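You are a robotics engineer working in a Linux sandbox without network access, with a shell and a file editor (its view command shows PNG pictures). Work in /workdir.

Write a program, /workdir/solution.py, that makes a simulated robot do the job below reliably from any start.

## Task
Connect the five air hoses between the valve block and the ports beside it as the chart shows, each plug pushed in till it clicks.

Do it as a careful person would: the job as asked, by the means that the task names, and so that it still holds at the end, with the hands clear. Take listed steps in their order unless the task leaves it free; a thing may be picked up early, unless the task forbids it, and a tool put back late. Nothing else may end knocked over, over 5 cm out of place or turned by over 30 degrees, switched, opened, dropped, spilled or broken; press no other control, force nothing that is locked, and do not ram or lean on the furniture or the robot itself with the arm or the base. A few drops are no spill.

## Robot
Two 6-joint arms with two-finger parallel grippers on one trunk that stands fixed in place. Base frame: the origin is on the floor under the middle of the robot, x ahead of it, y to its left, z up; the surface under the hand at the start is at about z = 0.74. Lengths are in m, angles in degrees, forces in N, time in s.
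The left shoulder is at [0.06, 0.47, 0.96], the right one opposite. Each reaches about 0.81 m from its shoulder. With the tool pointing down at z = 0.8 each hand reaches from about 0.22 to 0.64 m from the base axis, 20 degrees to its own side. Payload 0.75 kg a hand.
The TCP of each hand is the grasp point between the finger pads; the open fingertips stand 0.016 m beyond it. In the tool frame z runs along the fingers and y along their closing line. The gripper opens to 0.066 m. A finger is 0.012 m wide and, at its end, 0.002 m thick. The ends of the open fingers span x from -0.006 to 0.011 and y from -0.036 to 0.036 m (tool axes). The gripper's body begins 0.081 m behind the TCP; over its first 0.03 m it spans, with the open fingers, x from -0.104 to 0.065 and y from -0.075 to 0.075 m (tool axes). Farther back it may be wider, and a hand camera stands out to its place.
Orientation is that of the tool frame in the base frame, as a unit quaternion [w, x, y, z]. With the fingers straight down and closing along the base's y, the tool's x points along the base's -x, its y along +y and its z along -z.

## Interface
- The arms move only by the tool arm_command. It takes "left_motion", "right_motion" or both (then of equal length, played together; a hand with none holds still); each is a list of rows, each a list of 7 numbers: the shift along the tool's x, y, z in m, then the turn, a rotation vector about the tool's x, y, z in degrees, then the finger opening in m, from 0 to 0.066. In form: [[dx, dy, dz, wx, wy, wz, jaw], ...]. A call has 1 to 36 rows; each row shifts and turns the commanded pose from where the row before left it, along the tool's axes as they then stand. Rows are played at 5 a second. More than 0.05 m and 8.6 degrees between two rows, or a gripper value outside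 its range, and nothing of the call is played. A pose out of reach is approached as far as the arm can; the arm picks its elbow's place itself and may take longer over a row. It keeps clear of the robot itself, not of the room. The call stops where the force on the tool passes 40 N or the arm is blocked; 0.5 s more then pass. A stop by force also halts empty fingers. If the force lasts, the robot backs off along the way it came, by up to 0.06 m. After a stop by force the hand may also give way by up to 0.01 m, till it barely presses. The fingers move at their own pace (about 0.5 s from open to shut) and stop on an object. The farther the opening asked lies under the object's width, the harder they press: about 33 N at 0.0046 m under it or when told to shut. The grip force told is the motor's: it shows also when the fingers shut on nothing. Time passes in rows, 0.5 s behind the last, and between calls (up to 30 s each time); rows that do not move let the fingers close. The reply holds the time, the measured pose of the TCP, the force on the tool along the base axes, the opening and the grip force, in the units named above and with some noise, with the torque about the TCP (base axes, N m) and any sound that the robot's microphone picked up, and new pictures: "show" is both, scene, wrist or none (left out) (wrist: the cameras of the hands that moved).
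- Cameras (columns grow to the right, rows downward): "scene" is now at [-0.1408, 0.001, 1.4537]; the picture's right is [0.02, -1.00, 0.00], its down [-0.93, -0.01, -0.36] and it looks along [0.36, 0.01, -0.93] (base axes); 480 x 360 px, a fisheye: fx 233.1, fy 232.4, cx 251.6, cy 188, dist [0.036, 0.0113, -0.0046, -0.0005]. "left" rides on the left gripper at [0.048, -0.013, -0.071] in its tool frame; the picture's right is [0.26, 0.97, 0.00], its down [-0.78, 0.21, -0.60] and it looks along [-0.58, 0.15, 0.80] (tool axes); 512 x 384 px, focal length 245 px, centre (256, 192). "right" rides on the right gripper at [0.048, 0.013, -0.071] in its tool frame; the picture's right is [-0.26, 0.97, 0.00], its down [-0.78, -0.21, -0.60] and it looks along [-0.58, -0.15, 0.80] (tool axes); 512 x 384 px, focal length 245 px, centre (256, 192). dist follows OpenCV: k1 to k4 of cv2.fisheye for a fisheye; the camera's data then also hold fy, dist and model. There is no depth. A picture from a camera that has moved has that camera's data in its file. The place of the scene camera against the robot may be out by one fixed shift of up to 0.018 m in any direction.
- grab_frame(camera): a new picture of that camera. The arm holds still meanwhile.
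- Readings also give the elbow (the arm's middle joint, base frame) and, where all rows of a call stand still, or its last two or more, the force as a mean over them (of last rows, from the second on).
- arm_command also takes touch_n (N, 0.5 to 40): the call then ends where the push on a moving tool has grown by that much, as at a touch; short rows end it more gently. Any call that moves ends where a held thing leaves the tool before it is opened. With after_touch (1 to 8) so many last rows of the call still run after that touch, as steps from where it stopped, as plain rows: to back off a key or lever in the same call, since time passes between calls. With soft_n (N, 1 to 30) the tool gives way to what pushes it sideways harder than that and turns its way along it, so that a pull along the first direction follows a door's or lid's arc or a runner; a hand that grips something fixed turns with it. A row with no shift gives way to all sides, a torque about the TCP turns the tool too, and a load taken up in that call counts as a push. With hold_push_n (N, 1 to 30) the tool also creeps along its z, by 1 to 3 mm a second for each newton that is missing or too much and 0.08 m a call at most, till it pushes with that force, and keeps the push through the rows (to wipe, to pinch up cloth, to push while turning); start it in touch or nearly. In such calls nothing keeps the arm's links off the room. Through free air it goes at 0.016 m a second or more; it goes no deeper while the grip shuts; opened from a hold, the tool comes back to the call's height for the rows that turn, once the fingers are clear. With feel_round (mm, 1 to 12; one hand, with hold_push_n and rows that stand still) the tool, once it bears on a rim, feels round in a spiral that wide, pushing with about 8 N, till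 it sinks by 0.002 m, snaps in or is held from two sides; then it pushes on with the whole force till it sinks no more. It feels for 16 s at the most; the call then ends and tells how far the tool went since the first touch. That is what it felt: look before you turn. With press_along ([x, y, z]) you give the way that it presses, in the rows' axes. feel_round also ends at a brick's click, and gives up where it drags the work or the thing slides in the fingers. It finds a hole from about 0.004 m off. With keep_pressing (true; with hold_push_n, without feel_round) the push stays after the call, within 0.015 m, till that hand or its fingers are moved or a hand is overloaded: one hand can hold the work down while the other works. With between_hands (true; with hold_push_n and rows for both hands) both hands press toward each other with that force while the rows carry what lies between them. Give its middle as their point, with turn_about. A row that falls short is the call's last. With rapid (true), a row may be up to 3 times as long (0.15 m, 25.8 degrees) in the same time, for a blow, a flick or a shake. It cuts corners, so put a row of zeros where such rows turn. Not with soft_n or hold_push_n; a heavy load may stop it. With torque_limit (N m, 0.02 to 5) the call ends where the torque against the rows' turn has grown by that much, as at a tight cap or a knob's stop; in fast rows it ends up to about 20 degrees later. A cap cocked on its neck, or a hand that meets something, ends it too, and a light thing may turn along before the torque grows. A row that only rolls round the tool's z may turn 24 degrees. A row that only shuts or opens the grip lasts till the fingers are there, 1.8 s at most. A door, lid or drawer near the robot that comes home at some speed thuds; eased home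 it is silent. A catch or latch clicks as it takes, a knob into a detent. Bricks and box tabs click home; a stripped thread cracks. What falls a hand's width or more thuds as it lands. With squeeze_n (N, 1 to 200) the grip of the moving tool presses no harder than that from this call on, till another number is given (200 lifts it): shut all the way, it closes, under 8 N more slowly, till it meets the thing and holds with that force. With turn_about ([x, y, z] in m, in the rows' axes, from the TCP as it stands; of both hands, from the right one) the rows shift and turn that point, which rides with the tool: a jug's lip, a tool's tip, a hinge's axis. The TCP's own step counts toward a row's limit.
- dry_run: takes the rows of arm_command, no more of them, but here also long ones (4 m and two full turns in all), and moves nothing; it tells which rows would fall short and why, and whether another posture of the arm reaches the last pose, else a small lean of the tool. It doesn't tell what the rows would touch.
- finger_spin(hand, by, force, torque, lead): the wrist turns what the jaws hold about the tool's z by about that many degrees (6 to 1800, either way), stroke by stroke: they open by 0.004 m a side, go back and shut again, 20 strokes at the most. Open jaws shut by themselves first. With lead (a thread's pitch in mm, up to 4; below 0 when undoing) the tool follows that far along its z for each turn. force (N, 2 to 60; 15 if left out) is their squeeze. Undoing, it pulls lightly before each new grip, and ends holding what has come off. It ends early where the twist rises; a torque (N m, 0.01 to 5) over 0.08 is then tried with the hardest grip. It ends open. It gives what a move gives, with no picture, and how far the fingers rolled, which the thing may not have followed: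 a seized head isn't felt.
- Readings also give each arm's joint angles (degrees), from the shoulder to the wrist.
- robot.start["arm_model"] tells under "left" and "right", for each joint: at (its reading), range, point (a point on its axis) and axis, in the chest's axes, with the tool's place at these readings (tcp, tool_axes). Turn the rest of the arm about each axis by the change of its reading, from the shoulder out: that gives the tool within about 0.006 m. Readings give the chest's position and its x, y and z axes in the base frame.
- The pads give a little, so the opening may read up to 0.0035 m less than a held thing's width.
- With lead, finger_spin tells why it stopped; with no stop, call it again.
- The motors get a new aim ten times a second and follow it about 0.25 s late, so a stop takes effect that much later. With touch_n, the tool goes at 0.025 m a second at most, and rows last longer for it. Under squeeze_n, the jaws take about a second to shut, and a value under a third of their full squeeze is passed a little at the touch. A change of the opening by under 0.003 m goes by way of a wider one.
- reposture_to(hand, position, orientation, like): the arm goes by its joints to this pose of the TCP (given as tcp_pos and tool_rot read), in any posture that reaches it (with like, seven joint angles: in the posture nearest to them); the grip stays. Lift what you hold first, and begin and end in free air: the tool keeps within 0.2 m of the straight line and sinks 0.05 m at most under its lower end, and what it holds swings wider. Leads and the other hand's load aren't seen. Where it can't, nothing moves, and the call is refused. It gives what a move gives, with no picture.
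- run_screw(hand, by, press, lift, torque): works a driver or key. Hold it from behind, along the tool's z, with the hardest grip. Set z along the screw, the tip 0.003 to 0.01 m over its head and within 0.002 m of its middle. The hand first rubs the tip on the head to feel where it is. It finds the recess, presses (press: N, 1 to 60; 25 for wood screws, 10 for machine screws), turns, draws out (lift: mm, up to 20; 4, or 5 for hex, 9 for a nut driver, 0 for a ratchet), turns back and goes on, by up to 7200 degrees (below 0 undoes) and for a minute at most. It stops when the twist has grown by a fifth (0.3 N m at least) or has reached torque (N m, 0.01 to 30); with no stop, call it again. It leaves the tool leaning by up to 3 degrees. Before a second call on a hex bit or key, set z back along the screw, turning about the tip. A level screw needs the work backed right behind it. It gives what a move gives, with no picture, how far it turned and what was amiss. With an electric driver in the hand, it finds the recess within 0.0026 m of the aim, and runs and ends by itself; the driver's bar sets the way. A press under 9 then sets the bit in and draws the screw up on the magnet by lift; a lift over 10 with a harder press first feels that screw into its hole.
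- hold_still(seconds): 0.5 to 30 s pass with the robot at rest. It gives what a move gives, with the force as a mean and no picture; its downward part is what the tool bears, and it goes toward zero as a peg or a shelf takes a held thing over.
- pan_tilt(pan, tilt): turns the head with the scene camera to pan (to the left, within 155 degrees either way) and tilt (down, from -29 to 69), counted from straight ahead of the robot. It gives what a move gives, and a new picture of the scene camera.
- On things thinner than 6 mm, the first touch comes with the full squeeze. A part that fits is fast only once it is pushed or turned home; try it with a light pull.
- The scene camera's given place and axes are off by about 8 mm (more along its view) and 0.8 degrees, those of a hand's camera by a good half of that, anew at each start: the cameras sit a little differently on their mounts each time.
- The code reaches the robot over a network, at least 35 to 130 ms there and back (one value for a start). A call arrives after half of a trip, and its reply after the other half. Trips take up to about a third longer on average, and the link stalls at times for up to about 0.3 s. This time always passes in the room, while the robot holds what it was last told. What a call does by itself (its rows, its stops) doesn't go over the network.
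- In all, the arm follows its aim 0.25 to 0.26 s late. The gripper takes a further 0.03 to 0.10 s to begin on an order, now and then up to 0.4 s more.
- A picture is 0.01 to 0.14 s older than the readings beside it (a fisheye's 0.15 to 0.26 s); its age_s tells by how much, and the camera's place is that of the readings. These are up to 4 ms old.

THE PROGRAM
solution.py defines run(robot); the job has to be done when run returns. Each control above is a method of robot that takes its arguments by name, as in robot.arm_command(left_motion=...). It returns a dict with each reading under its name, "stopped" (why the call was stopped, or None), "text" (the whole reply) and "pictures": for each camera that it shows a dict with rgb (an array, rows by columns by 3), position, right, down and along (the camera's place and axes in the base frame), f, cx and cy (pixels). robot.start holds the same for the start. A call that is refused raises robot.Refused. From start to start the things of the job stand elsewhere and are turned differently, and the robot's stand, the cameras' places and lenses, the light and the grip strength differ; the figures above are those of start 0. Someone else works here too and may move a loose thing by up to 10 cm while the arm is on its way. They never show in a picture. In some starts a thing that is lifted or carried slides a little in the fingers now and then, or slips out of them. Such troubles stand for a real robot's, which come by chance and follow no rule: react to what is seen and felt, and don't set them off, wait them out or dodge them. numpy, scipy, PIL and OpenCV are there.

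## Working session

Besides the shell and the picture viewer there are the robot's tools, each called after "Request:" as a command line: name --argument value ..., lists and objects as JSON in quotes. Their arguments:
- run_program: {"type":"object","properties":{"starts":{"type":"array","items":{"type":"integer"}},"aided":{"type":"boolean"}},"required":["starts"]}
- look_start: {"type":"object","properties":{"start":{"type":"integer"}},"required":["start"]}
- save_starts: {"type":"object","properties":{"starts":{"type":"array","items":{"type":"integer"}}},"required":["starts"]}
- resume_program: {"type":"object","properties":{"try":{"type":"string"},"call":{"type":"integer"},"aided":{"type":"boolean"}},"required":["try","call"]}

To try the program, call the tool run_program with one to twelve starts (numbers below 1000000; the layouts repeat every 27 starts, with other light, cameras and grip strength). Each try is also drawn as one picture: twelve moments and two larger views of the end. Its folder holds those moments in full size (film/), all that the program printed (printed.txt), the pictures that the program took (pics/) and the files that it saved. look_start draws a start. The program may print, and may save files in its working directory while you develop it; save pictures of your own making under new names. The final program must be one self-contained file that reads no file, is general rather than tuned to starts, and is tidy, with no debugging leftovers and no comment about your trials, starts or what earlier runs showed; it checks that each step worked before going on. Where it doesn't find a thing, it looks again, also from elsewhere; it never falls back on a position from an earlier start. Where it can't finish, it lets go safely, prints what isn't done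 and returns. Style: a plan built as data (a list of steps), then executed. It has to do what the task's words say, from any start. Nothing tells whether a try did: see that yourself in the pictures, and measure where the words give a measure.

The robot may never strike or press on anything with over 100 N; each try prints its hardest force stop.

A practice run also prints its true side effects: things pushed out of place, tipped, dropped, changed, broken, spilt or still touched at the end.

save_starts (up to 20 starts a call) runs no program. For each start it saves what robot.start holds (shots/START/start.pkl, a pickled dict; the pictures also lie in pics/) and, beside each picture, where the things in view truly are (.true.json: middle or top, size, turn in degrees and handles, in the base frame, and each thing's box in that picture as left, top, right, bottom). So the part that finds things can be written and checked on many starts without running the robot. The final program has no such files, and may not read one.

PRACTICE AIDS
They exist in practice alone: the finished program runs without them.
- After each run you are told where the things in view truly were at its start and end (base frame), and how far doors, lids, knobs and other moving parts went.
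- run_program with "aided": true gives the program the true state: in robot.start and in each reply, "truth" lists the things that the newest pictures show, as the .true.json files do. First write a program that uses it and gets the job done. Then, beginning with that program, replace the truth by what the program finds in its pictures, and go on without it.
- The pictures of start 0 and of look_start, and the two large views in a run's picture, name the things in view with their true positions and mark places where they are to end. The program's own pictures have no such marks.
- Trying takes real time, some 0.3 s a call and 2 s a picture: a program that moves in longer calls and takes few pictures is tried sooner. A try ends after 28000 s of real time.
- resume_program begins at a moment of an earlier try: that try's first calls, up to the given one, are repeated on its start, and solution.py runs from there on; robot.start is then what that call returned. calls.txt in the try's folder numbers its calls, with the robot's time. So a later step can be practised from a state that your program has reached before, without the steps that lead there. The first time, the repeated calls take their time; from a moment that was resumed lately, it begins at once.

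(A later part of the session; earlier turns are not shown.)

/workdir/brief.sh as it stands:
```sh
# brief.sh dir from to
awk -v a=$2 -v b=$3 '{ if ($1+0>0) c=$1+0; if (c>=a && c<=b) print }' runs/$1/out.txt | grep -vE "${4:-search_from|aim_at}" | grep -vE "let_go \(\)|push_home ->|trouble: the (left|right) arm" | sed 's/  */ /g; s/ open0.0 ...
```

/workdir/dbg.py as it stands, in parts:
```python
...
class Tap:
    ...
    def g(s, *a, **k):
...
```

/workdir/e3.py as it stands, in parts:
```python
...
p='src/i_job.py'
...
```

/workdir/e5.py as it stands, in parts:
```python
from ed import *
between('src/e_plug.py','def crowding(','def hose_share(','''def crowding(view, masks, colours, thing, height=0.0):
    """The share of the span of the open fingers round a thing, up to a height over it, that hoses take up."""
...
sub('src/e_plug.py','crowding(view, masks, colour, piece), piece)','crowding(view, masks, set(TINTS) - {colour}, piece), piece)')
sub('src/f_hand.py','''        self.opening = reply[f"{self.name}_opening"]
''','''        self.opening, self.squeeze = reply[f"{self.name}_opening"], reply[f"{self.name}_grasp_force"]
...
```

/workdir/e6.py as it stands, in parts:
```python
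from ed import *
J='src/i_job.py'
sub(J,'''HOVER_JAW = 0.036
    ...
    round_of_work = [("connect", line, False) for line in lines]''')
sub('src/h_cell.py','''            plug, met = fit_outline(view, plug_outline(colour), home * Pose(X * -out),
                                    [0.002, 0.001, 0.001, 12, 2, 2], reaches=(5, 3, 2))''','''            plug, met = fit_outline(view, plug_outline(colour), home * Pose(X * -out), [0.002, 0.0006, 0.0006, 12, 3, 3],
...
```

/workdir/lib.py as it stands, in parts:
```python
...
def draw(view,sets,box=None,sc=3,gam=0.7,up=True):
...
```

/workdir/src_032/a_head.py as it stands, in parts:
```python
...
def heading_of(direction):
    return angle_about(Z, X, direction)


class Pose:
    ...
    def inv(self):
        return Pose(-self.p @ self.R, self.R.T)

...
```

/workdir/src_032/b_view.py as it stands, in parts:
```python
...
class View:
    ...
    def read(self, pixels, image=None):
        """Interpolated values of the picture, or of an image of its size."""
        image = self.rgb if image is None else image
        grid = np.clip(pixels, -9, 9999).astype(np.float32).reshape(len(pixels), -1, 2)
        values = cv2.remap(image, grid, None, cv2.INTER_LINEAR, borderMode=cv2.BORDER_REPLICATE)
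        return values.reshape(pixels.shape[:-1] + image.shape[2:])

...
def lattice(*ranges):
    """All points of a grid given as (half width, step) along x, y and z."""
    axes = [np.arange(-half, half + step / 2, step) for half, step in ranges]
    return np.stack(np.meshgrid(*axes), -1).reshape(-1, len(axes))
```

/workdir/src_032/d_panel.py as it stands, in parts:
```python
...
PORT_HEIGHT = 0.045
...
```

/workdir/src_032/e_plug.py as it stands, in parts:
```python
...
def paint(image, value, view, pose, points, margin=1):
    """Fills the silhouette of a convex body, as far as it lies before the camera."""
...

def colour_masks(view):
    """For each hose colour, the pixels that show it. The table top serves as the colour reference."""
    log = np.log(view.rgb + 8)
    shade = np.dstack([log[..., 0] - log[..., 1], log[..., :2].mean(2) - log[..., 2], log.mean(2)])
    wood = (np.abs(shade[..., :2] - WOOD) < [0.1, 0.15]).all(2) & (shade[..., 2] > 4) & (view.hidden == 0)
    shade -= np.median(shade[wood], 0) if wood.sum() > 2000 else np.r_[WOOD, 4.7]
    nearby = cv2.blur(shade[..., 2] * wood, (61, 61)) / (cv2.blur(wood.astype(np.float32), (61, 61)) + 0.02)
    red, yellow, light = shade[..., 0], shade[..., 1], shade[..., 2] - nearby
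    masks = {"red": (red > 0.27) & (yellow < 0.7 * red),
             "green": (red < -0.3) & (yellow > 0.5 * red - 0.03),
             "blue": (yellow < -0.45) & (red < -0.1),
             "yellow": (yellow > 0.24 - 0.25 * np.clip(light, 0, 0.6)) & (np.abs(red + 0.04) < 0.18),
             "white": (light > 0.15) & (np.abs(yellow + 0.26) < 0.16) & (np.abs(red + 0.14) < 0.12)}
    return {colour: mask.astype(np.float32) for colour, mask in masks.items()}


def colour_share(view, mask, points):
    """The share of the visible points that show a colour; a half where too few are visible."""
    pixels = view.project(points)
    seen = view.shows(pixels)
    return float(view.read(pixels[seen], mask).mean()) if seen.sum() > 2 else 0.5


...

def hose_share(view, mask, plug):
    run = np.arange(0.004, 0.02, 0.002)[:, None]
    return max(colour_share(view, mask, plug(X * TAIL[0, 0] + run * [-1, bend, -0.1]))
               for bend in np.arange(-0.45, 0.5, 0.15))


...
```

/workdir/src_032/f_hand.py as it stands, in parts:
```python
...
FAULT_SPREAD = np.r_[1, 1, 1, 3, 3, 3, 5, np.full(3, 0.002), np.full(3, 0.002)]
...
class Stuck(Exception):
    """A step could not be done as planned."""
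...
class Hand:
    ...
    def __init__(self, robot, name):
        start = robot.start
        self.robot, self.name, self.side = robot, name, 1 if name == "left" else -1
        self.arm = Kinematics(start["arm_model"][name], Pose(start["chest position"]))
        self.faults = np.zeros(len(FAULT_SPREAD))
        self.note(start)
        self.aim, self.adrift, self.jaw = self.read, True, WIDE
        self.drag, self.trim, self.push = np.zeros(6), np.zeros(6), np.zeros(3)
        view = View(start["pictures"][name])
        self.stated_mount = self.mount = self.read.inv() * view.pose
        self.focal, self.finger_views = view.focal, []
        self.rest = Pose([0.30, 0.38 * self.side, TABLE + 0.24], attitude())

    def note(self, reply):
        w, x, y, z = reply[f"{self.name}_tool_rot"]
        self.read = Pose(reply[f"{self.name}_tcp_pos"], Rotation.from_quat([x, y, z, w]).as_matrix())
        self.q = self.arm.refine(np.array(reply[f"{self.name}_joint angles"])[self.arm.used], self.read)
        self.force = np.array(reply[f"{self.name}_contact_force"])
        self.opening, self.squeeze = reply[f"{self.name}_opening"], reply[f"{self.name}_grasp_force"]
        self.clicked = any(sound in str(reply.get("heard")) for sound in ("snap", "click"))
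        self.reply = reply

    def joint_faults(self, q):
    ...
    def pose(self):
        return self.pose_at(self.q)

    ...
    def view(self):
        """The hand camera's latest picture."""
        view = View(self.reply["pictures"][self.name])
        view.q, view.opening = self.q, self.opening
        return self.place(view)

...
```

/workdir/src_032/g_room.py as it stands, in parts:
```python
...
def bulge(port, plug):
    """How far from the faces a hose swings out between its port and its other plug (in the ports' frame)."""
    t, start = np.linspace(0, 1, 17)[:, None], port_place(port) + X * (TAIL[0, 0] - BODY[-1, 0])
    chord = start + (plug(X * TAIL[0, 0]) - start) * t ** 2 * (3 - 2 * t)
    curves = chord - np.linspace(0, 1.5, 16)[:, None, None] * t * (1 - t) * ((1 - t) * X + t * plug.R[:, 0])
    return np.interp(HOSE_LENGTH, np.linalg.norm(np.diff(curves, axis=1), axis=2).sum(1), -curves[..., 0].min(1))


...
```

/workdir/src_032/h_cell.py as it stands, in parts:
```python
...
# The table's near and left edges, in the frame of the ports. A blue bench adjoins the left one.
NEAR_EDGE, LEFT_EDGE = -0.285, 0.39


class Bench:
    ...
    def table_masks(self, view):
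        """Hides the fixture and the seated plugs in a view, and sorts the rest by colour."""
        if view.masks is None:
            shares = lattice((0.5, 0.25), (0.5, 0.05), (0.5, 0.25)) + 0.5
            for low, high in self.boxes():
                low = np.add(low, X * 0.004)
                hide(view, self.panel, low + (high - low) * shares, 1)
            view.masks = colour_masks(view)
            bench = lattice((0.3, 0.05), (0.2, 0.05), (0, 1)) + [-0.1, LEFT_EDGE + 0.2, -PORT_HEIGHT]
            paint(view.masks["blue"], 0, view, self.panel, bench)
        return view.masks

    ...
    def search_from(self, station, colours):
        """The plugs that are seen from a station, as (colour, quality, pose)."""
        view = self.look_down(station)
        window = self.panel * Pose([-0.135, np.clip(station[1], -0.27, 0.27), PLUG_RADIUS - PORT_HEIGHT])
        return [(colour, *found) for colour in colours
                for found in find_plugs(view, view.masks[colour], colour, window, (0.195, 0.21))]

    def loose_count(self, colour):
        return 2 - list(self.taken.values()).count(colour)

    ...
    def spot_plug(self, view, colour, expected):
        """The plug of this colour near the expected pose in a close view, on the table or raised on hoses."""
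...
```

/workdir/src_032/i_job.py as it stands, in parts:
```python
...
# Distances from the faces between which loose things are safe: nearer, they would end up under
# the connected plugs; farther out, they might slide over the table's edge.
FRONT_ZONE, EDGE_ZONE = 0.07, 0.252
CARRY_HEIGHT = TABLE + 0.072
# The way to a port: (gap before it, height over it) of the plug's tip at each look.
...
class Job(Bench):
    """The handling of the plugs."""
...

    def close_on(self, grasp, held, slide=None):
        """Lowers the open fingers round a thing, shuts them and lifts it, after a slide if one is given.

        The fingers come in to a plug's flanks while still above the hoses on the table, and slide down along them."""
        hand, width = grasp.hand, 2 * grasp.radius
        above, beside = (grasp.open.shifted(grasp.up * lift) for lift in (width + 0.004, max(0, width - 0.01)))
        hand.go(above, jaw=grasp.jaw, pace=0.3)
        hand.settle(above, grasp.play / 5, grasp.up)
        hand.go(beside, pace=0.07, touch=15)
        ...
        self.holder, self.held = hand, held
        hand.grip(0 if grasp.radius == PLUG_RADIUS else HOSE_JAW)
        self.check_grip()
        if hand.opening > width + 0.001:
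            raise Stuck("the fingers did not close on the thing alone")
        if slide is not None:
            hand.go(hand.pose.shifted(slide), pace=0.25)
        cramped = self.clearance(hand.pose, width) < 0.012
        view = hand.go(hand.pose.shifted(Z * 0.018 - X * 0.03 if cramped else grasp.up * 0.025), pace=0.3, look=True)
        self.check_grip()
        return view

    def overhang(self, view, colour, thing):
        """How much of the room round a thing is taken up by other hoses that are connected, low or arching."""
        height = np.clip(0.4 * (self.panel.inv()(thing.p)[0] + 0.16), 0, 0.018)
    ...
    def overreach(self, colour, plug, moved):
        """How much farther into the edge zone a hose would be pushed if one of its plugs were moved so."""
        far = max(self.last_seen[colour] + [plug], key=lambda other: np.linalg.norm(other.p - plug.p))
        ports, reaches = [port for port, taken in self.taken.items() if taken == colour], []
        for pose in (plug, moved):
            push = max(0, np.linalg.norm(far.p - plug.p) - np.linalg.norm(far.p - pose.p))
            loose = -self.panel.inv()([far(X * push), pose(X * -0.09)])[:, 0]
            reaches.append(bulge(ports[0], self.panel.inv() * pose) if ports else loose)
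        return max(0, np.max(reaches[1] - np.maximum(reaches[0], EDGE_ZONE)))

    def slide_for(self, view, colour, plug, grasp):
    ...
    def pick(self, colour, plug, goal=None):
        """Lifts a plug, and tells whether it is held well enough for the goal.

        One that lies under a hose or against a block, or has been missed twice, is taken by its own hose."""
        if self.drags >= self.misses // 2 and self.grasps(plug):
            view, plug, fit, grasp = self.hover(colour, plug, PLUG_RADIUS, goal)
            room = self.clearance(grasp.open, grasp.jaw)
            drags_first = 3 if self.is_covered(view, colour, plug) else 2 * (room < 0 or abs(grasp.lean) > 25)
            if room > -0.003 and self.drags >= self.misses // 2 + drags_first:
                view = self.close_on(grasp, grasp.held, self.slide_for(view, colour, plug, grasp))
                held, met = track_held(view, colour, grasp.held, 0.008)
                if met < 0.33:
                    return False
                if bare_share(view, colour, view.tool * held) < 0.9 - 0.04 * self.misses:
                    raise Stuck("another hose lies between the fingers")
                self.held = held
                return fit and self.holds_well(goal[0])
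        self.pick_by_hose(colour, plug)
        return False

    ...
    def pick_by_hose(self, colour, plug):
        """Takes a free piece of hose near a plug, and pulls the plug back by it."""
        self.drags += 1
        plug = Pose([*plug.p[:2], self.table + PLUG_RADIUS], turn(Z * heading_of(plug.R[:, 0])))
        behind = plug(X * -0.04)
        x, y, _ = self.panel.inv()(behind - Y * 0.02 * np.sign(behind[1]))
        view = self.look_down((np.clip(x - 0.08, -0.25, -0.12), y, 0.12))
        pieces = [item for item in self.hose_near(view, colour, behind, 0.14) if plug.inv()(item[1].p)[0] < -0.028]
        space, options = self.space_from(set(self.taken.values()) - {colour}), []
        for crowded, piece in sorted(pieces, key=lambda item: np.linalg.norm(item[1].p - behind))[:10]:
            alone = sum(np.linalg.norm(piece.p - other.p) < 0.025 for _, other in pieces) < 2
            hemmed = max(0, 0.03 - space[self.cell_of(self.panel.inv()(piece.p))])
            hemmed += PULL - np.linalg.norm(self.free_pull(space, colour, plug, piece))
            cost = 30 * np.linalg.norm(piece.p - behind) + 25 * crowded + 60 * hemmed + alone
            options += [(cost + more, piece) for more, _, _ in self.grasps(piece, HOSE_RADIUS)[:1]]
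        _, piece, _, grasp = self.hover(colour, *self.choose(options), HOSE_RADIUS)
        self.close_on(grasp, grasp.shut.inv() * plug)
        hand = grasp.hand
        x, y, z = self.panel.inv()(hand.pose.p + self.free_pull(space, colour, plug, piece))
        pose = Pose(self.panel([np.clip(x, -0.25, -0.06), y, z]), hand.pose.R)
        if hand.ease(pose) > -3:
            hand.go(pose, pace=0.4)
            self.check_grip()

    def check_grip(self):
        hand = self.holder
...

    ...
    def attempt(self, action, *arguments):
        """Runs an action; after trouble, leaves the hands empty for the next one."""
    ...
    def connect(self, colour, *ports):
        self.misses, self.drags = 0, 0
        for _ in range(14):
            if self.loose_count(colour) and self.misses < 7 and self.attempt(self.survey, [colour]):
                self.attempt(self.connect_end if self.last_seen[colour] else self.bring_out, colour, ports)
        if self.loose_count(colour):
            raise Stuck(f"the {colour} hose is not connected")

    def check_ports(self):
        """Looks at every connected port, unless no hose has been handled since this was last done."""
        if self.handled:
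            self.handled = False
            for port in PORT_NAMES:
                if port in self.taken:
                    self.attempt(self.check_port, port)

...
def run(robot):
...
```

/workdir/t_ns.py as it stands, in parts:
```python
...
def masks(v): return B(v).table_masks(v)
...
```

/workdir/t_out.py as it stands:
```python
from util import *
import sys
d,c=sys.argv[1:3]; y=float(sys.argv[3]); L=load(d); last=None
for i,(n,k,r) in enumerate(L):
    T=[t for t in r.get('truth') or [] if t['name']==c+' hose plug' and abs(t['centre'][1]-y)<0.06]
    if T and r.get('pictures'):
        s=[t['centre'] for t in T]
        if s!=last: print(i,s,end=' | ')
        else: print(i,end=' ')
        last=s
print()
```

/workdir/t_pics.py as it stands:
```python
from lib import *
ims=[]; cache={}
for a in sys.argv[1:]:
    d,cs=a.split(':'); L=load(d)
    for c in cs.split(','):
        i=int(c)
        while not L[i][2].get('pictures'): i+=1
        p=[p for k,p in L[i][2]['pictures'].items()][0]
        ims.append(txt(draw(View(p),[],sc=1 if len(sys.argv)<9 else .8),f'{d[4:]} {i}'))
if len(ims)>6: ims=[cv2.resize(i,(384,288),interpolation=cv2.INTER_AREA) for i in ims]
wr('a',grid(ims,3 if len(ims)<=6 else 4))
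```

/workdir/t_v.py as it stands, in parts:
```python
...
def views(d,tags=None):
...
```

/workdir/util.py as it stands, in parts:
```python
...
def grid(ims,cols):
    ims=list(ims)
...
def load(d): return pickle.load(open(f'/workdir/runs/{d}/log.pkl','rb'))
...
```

```bash
cd /workdir && python - <<'E'
def sub(f,a,b):
    s=open(f).read(); assert s.count(a)==1,(f,a,s.count(a)); open(f,'w').write(s.replace(a,b))
sub('src/e_plug.py','''def hose_share(view''','''def pinched_share(view, colours):
    """The largest share of the gap between the shut fingers that one of these hoses takes up."""
    gap = lattice((0.005, 0.001), (view.opening / 2 + 0.001, 0.001), (0.012, 0.002)) + [0.007, 0, -0.002]
    shares = [colour_share(view, mask, view.tool(gap)) for name, mask in colour_masks(view).items() if name in colours]
    return max(shares, default=0)


def hose_share(view''')
f='src/i_job.py'
sub(f,'def close_on(self, grasp, held, slide=None):','def close_on(self, colour, grasp, held, slide=None):')
sub(f,'''pace=0.3, look=True)
        self.check_grip()
        return view
''','''pace=0.3, look=True)
        self.check_grip()
        if self.misses < 5 and pinched_share(view, set(self.taken.values()) - {colour}) > 0.09:
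            raise Stuck("a connected hose lies between the fingers")
        return view
''')
sub(f,'self.close_on(grasp, grasp.held,','self.close_on(colour, grasp, grasp.held,')
sub(f,'self.close_on(grasp, grasp.shut','self.close_on(colour, grasp, grasp.shut')
sub(f,'''else self.bring_out, colour, ports)
''','''else self.bring_out, colour, ports)
                self.mend()
''')
sub(f,'''    def check_ports(self):''','''    def mend(self):
        """Where a plug was heard to pop out of its port, puts it back before more hoses come to lie over it."""
        if any(hand.popped for hand in self.hands):
            for hand in self.hands:
                hand.popped = False
            done = [line for line in self.lines if not self.loose_count(line[0])]
            self.check_ports()
            for line in done:
                self.attempt(self.connect, *line)

    def check_ports(self):''')
f='src/f_hand.py'
sub(f,'''        self.faults = np.zeros(len(FAULT_SPREAD))
''','''        self.faults, self.popped = np.zeros(len(FAULT_SPREAD)), False
''')
sub(f,'''        self.reply = reply
''','''        self.popped |= "pop" in str(reply.get("heard"))
        self.reply = reply
''')
E
grep -o "wrap(Job, 'close_on'.*" dbg.py | cut -c1-200; sh mk.sh;  awk 'length>120' src/*.py; grep -n -B6 trouble runs/032_start171/out.txt | grep -v let_go | cut -c1-150 | head -48
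```

```text
wrap(Job, 'close_on', after=lambda s, r, g, *h: g.radius < .005 and f'open{g.hand.opening}')
31-  68    slide_for -> SLIDE
32-  75  pick -> False held[3.6 0.  4.9] p-1 met0.67 open0.0152 err[ 1.4  1.3 -2.1] 0 tilt90
33-  75  set_down (blue)
34-  79  set_down -> <-100 -60 8.0 h-118 t0>
35-  79  pick (blue <-15 349 7.5 h92 t1>)
36-  79    choose -> (False G(l f0 p0 l0 j29 room5 ease25))
37:  trouble: the blue plug is no longer where it was seen
--
88- 149  search_from -> (-0.25 -0.24) 
89- 150  search_from -> (-0.25 -0.39) 
90- 150  pick (blue <-23 347 7.8 h-95 t1> (FOLD 1))
91- 150    choose -> (True G(l f0 p22 l0 j29 room13 ease26))
92- 153    spot_plug -> <-14 382 8.3 h87 t-1> crowd0.00 err[-0.7  0.7 -3.5] -0 tilt90
93- 153    choose -> (True G(l f0 p22 l-8 j29 room5 ease26))
94:  trouble: the blue plug is no longer where it was seen
--
109- 177  search_from -> (-0.25 0.08) 
110- 179  search_from -> (-0.25 -0.08) b0.79<-97 -61 7.3 h-125 t1> b0.57<-83 -25 7.5 h53 t-1>
111- 180  search_from -> (-0.25 -0.24) 
112- 181  search_from -> (-0.25 -0.39) 
113- 181  pick (blue <-83 -25 7.5 h53 t-1> (FOLD 1))
114- 181    choose -> (True G(l f0 p22 l-32 j29 room68 ease3))
115:  trouble: the blue plug is no longer where it was seen
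--
130- 204  search_from -> (-0.25 0.08) 
131- 206  search_from -> (-0.25 -0.08) b0.80<-97 -61 7.2 h-125 t1> b0.57<-83 -25 7.9 h55 t0>
132- 207  search_from -> (-0.25 -0.24) 
133- 208  search_from -> (-0.25 -0.39) 
134- 208  pick (blue <-83 -25 7.9 h55 t0> (FOLD 1))
135- 208    pick_by_hose (blue <-83 -25 7.9 h55 t0>)
136:  trouble: no hand can get at the plug
--
151- 227  search_from -> (-0.25 0.08) 
152- 229  search_from -> (-0.25 -0.08) b0.79<-97 -62 7.4 h-125 t1>
153- 230  search_from -> (-0.25 -0.24) 
154- 231  search_from -> (-0.25 -0.39) 
155- 231  pick (blue <-31 155 7.2 h107 t3> (FOLD 1))
156- 231    choose -> (False G(l f180 p10 l24 j29 room15 ease21))
157:  trouble: the blue plug is no longer where it was seen
```

```bash
cd /workdir && sh brief.sh 032_start171 150 330 "search_from -> \([^)]*\) $|aim_at|feed" 130 | grep -v "b0.[78][0-9]<-9[5-9] -6. [^>]*>$" | head -50; python t_out.py 032_start171 blue 0.33 | cut -c1-500; python t_pics.py 032_start171:82,153,156,158
```

```text
 150 pick (blue <-23 347 7.8 h-95 t1> (FOLD 1))
 150 choose -> (True G(l f0 p22 l0 j29 room13 ease26))
 153 spot_plug -> <-14 382 8.3 h87 t-1> crowd0.00 err[-0.7 0.7 -3.5] -0 tilt90
 153 choose -> (True G(l f0 p22 l-8 j29 room5 ease26))
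 trouble: the blue plug is no longer where it was seen
 165 search_from -> (-0.2 -0.16) b0.72<-97 -59 7.6 h-114 t1>
 172 search_from -> (-0.13 -0.24) b0.83<-97 -59 7.6 h-120 t4>
 179 search_from -> (-0.25 -0.08) b0.79<-97 -61 7.3 h-125 t1> b0.57<-83 -25 7.5 h53 t-1>
 181 pick (blue <-83 -25 7.5 h53 t-1> (FOLD 1))
 181 choose -> (True G(l f0 p22 l-32 j29 room68 ease3))
 trouble: the blue plug is no longer where it was seen
 192 search_from -> (-0.2 -0.16) b0.68<-97 -60 7.5 h-115 t1>
 199 search_from -> (-0.13 -0.24) b0.91<-98 -60 8.5 h-120 t1>
 206 search_from -> (-0.25 -0.08) b0.80<-97 -61 7.2 h-125 t1> b0.57<-83 -25 7.9 h55 t0>
 208 pick (blue <-83 -25 7.9 h55 t0> (FOLD 1))
 208 pick_by_hose (blue <-83 -25 7.9 h55 t0>)
 trouble: no hand can get at the plug
 212 search_from -> (-0.2 0.31) b0.55<-23 348 7.7 h-96 t1>
 215 search_from -> (-0.2 -0.16) b0.68<-97 -60 7.5 h-114 t2>
 222 search_from -> (-0.13 -0.24) b0.91<-97 -60 8.3 h-120 t1>
 226 search_from -> (-0.25 0.24) b0.60<-31 155 7.2 h107 t3>
 231 pick (blue <-31 155 7.2 h107 t3> (FOLD 1))
 231 choose -> (False G(l f180 p10 l24 j29 room15 ease21))
 trouble: the blue plug is no longer where it was seen
 242 search_from -> (-0.2 -0.16) b0.68<-97 -60 7.4 h-115 t2>
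 249 search_from -> (-0.13 -0.24) b0.87<-98 -61 8.3 h-120 t1> b0.56<-87 -43 8.5 h-122 t0>
 256 search_from -> (-0.25 -0.08) b0.77<-96 -61 7.3 h-125 t1> b0.57<-82 -25 7.7 h53 t0>
 258 pick (blue <-98 -61 8.3 h-120 t1> (2 -1))
 258 pick_by_hose (blue <-98 -61 8.3 h-120 t1>)
 259 choose -> (<-80 -30 6.0 h60 t0>)
 259 choose -> (False G(r f0 p0 l-8 j13 room14 ease6))
 261 spot_hose -> <-81 -29 6.0 h60 t0>
 261 choose -> (False G(r f0 p0 l0 j19 room4 ease5))
 267 close_on -> open0.0035
 267 pick -> False held[39. -0.8 6. ] p0 met0.67 open0.0035 err[2.3 1.2 0.7] 1 tilt86
 267 set_down (blue (2 -1))
 269 go -> False off[1.1 1.1 3. ] 0 F[-2. -2. 1.7] open0.0035
 271 set_down -> <-172 -40 8.0 h-121 t0>
 273 search_from -> (-0.2 0) b0.79<-172 -38 7.1 h-119 t-1>
 275 search_from -> (-0.2 0.31) b0.72<-11 376 7.5 h93 t-0> b0.58<-23 339 7.4 h-100 t2>
 276 search_from -> (-0.2 0.155) b0.66<-173 -38 7.5 h-118 t0>
 278 search_from -> (-0.2 -0.16) b0.81<-173 -36 8.0 h-120 t1>
 279 pick (blue <-173 -36 8.0 h-120 t1> (2 -1))
 279 choose -> (True G(l f0 p32 l0 j29 room60 ease7))
 281 spot_plug -> <-175 -37 11.8 h-122 t-1> crowd0.00 err[ 1. 1.7 -0. ] 1 tilt88
 281 choose -> (False G(l f0 p32 l0 j29 room63 ease7))
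 281 slide_for -> SLIDE
 288 pick -> True held[ 5.1 -0.2 8.1] p31 met0.67 err[ 1. 2.9 -0.3] -0 tilt89
 288 push_home (blue 2)
0 [[0.496, 0.33, 0.748]] | 2 3 4 6 7 8 9 11 12 13 14 15 16 17 18 22 23 27 28 30 32 33 83 [[0.497, 0.363, 0.748]] | 93 108 [[0.497, 0.366, 0.748]] | 114 116 118 119 120 122 123 131 136 138 140 141 142 144 145 153 157 159 161 167 169 171 172 173 175 176 184 187 189 194 196 198 199 200 202 203 212 217 219 221 222 223 225 226 240 242 243 244 246 248 249 250 252 253 275 [[0.497, 0.357, 0.748]] | 312 [[0.493, 0.368, 0.748]] | 318 319 320 322 323 324 326 327 334 336 341 [[0.46, 0.368, 0.755]] | 348 [[0
```

View /workdir/v/a.png

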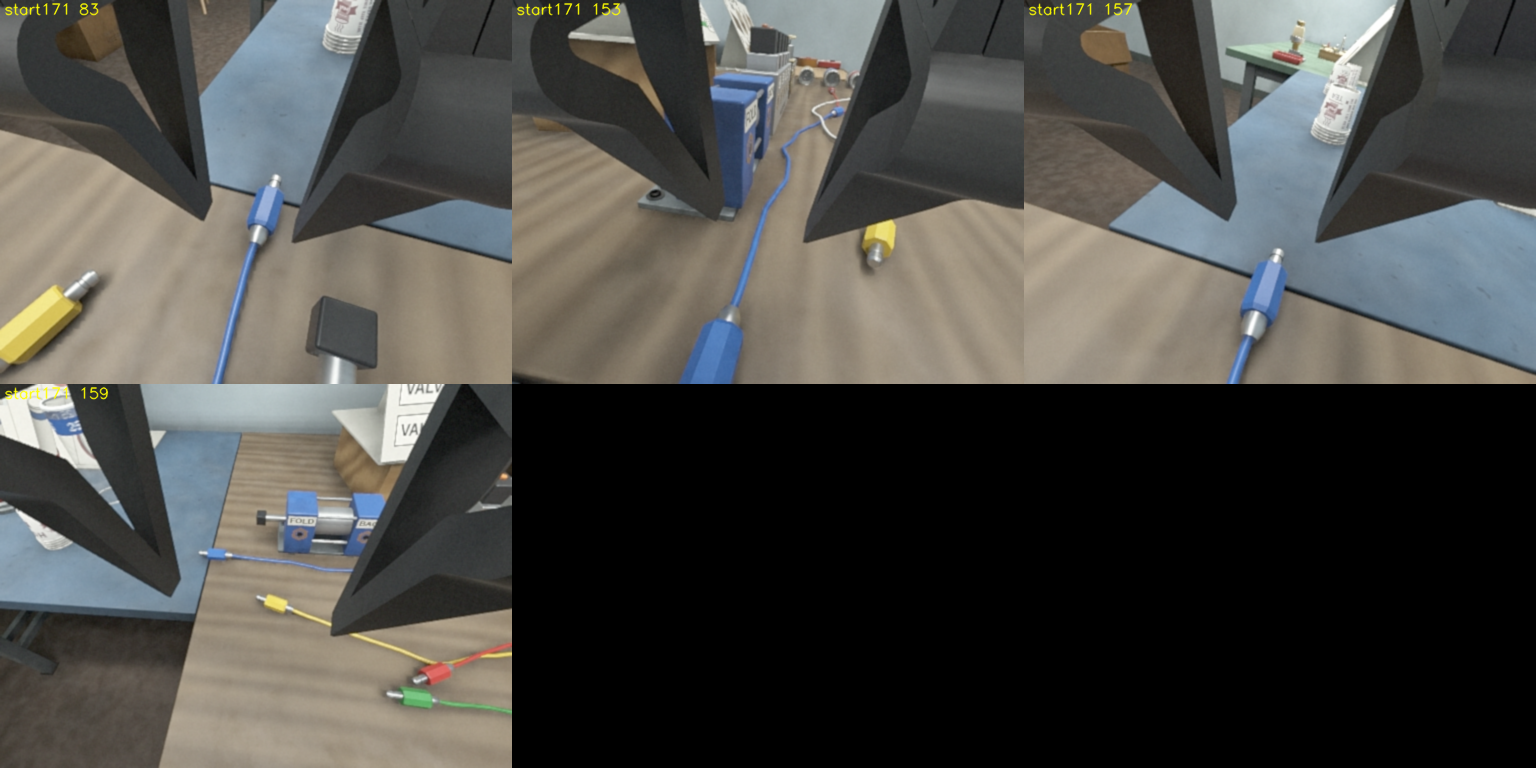

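```bash
cd /workdir && python - <<'E'
def sub(f,a,b):
    s=open(f).read(); assert s.count(a)==1,(f,a,s.count(a)); open(f,'w').write(s.replace(a,b))
f='src/e_plug.py'
sub(f,'''def colour_masks(view):
    """For each hose colour, the pixels that show it. The table top serves as the colour reference."""
''','''def colour_masks(view, bench=False):
    """For each hose colour, the pixels that show it. The table top serves as the colour reference.

    Where a pixel may show the blue `bench`, only a deeper blue than that counts."""
''')
sub(f,'''    return {colour: mask.astype(np.float32)''','''    if (masks["blue"] & bench).sum() > 1000:
        masks["blue"] &= ~bench | (yellow < np.median(yellow[masks["blue"] & bench]) - 0.16)
    return {colour: mask.astype(np.float32)''')
f='src/h_cell.py'
sub(f,'''            view.masks = colour_masks(view)
            bench = lattice((0.3, 0.05), (0.2, 0.05), (0, 1)) + [-0.1, LEFT_EDGE + 0.2, -PORT_HEIGHT]
            paint(view.masks["blue"], 0, view, self.panel, bench)
''','''            bench = np.zeros_like(view.hidden)
            paint(bench, 1, view, self.panel, BESIDE_TABLE)
            view.masks = colour_masks(view, bench > 0)
''')
sub(f,'''NEAR_EDGE, LEFT_EDGE = -0.285, 0.39
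''','''NEAR_EDGE, LEFT_EDGE = -0.285, 0.39
BESIDE_TABLE = lattice((0.3, 0.05), (0.2, 0.05), (0, 1)) + [-0.1, LEFT_EDGE + 0.2, -PORT_HEIGHT]
''')
f='src/i_job.py'
sub(f,'''        """How much farther into the edge zone a hose would be pushed if one of its plugs were moved so."""''','''        """How much farther into the edge zones a hose would be pushed if one of its plugs were moved so."""''')
sub(f,'''            loose = -self.panel.inv()([far(X * push), pose(X * -0.09)])[:, 0]
            reaches.append(bulge(ports[0], self.panel.inv() * pose) if ports else loose)
        return max(0, np.max(reaches[1] - np.maximum(reaches[0], EDGE_ZONE)))
''','''            x, y, _ = self.panel.inv()([far(X * push), pose(X * -0.09)]).T
            loose = np.r_[-x - EDGE_ZONE, y - LEFT_ZONE]
            reaches.append(bulge(ports[0], self.panel.inv() * pose) - EDGE_ZONE if ports else loose)
        return max(0, np.max(reaches[1] - np.maximum(reaches[0], 0)))
''')
sub(f,'''# the connected plugs; farther out, they might slide over the table's edge.
FRONT_ZONE, EDGE_ZONE = 0.07, 0.252
''','''# the connected plugs; farther out, or too far to the left, they might slide over the table's edge.
FRONT_ZONE, EDGE_ZONE, LEFT_ZONE = 0.07, 0.252, 0.365
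''')
sub('dbg.py',"after=lambda s, r, g, *h: g.radius","after=lambda s, r, c, g, *h: g.radius")
E
sh mk.sh; awk 'length>120' src/*.py; cat > t_blue2.py <<'E'
from t_v import *
class R: start=pickle.load(open('/workdir/shots/4/start.pkl','rb')); Refused=KeyError
job=Job(R); ims=[]
def show(v):
    job.panel,job.taken,v.masks=v.panel,v.taken,None; m=job.table_masks(v)['blue']*(v.hidden==0)
    if v.tag=='survey':
        job.look_down=lambda s:v; F=[(q,p) for c,q,p in job.search_from(v.station,['blue'])]
    else:
        try: F=[(0,job.spot_plug(v,'blue',v.plug))]
        except Stuck: F=[]
    print(v.run,v.call,v.tag,[(round(q,2),(v.panel.inv()(p.p)[:2]*1000).round().tolist(),round(heading_of(p.R[:,0]))) for q,p in F])
    v.rgb=v.rgb.copy(); v.rgb[m>0]=(255,0,255); ims.append(txt(cv2.resize(draw(v,[],sc=1),(340,255),interpolation=cv2.INTER_AREA),f'{v.run[4:]} {v.call}'))
for v in views('032_start171',['nospot','survey']):
    if v.call in (83,157,159,167): show(v)
for d in ('027_start115','032_start152','027_start122','027_start123','032_start144','027_start125'):
    V=views(d,['survey','spot','hose','nospot'])
    show(V[0]); W=[v for v in V if v.tag!='survey' and v.colour=='blue']
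    if d!='027_start125': show(max(W,key=lambda v:v.plug.p[1]))
wr('a',grid(ims,5))
E
python t_blue2.py
```

```text
032_start171 83 nospot [(0, [-14.0, 382.0], 91)]
032_start171 157 nospot [(0, [-14.0, 384.0], 88)]
032_start171 159 survey [(0.81, [-14.0, 385.0], 85), (0.58, [-23.0, 347.0], -96)]
032_start171 167 survey [(0.82, [-13.0, 384.0], 90)]
027_start115 33 survey [(0.56, [8.0, 341.0], 87), (0.66, [-6.0, 187.0], 80)]
027_start115 112 spot [(0, [7.0, 335.0], 85)]
032_start152 29 survey [(0.77, [-6.0, 319.0], 92), (0.76, [-2.0, 282.0], -99), (0.72, [-5.0, 266.0], 85)]
032_start152 86 nospot []
027_start122 32 survey [(0.74, [-29.0, 272.0], 91)]
027_start122 93 spot [(0, [-101.0, 241.0], 88)]
027_start123 33 survey [(0.84, [-65.0, 287.0], 79)]
027_start123 39 spot [(0, [-66.0, 286.0], 77)]
032_start144 32 survey [(0.86, [-14.0, 348.0], 89), (0.59, [-25.0, 312.0], -98)]
032_start144 88 spot [(0, [-12.0, 373.0], 85)]
027_start125 35 survey [(0.68, [-5.0, 319.0], 92), (0.64, [-4.0, 269.0], 84)]
```

View /workdir/v/a.png

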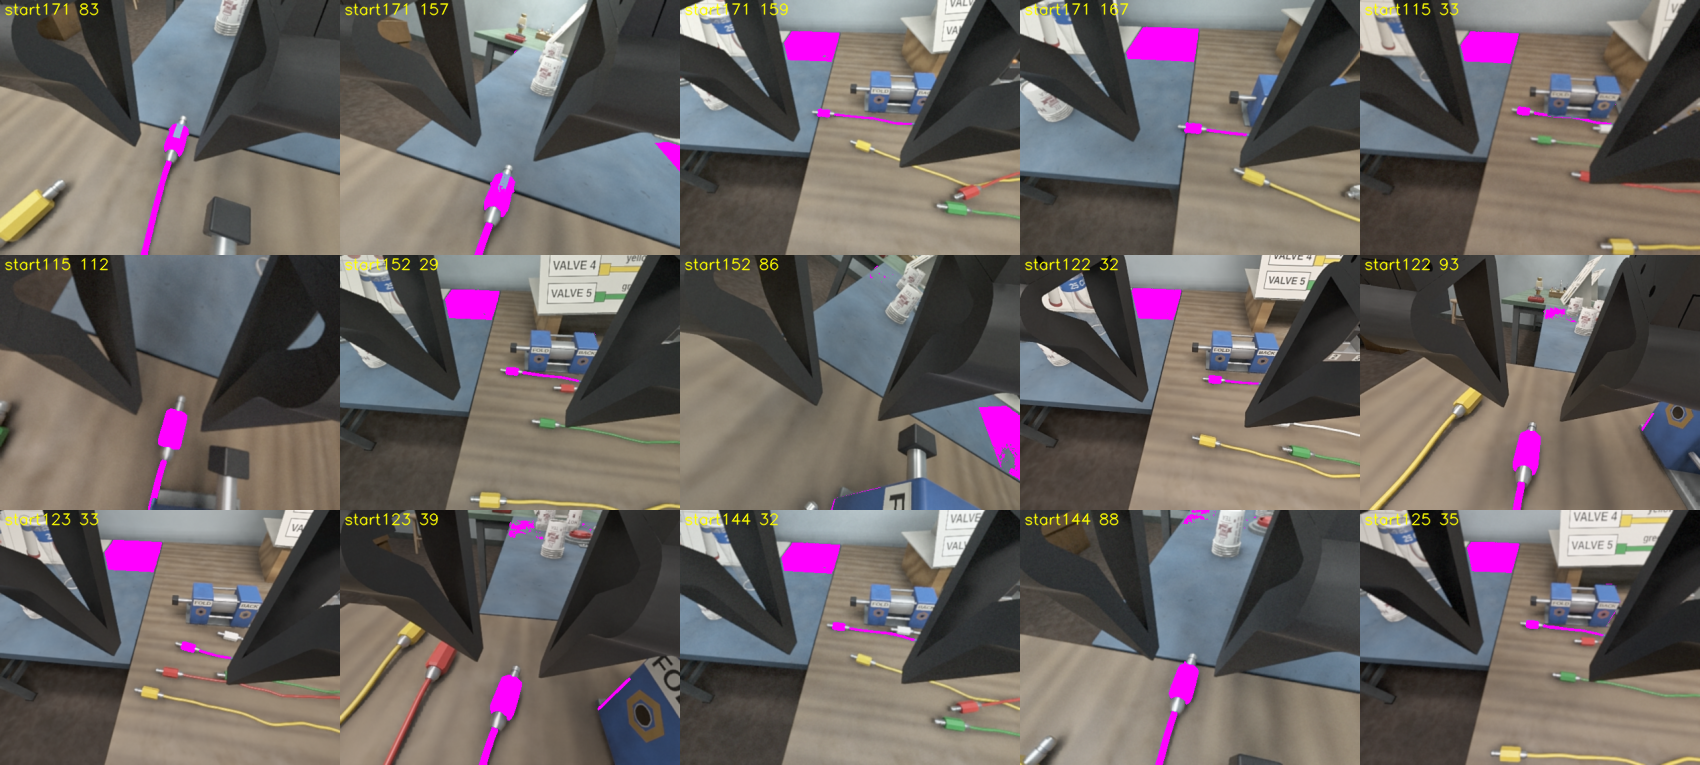

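```bash
cd /workdir && sed -i 's/& bench\]) - 0.16)/\& bench]) - 0.14)/' src/e_plug.py && grep -n "0.14)" src/e_plug.py | head -3 && sh mk.sh && python t_smoke.py | tail -9 | cut -c1-150 | head -3 && rm -rf src_033 && cp -r src src_033
```

```text
85:             "white": (light > 0.15) & (np.abs(yellow + 0.26) < 0.16) & (np.abs(red + 0.14) < 0.12)}
87:        masks["blue"] &= ~bench | (yellow < np.median(yellow[masks["blue"] & bench]) - 0.14)
[(404, 7), (405, 7), (408, 7), (410, 7), (411, 7), (413, 7), (414, 7), (415, 7), (416, 7), (417, 7), (419, 7), (420, 7), (421, 7), (423, 7), (424, 7),
30 white <-27 29 4.0 h-103 t0> 0.01 | 30 green <-91 236 4.0 h92 t0> 0.02 | 30 yellow <-235 320 4.0 h93 t0> 0.03 | 30 red <-37 161 4.0 h-88 t0> 0.01 | 
250 white <-103 -375 4.0 h-88 t0> 0.05 | 250 green <-100 43 4.0 h-104 t0> 0.03 | 250 yellow <-234 313 4.0 h93 t0> 0.03 | 250 red <-129 222 4.0 h52 t0>
Traceback (most recent call last):
  File "/workdir/t_smoke.py", line 18, in <module>
    h=job.hands[1]; q=h.joints_for(h.rest); print(h.route(q,Pose([.48,-.03,.835],attitude(5,0)),[h.rest.p,[.48,-.03,.91]]).round()[-7:])
                                                  ~~~~~~~^^^^^^^^^^^^^^^^^^^^^^^^^^^^^^^^^^^^^^^^^^^^^^^^^^^^^^^^^^^^^^^^^
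  File "/workdir/solution.py", line 811, in route
    goal = self.joints_for(pose)
  File "/workdir/solution.py", line 786, in joints_for
    raise Stuck(f"the {self.name} arm cannot reach {np.round(pose.p, 3)}")
<run_path>.Stuck: the right arm cannot reach [ 0.48  -0.03   0.835]
```

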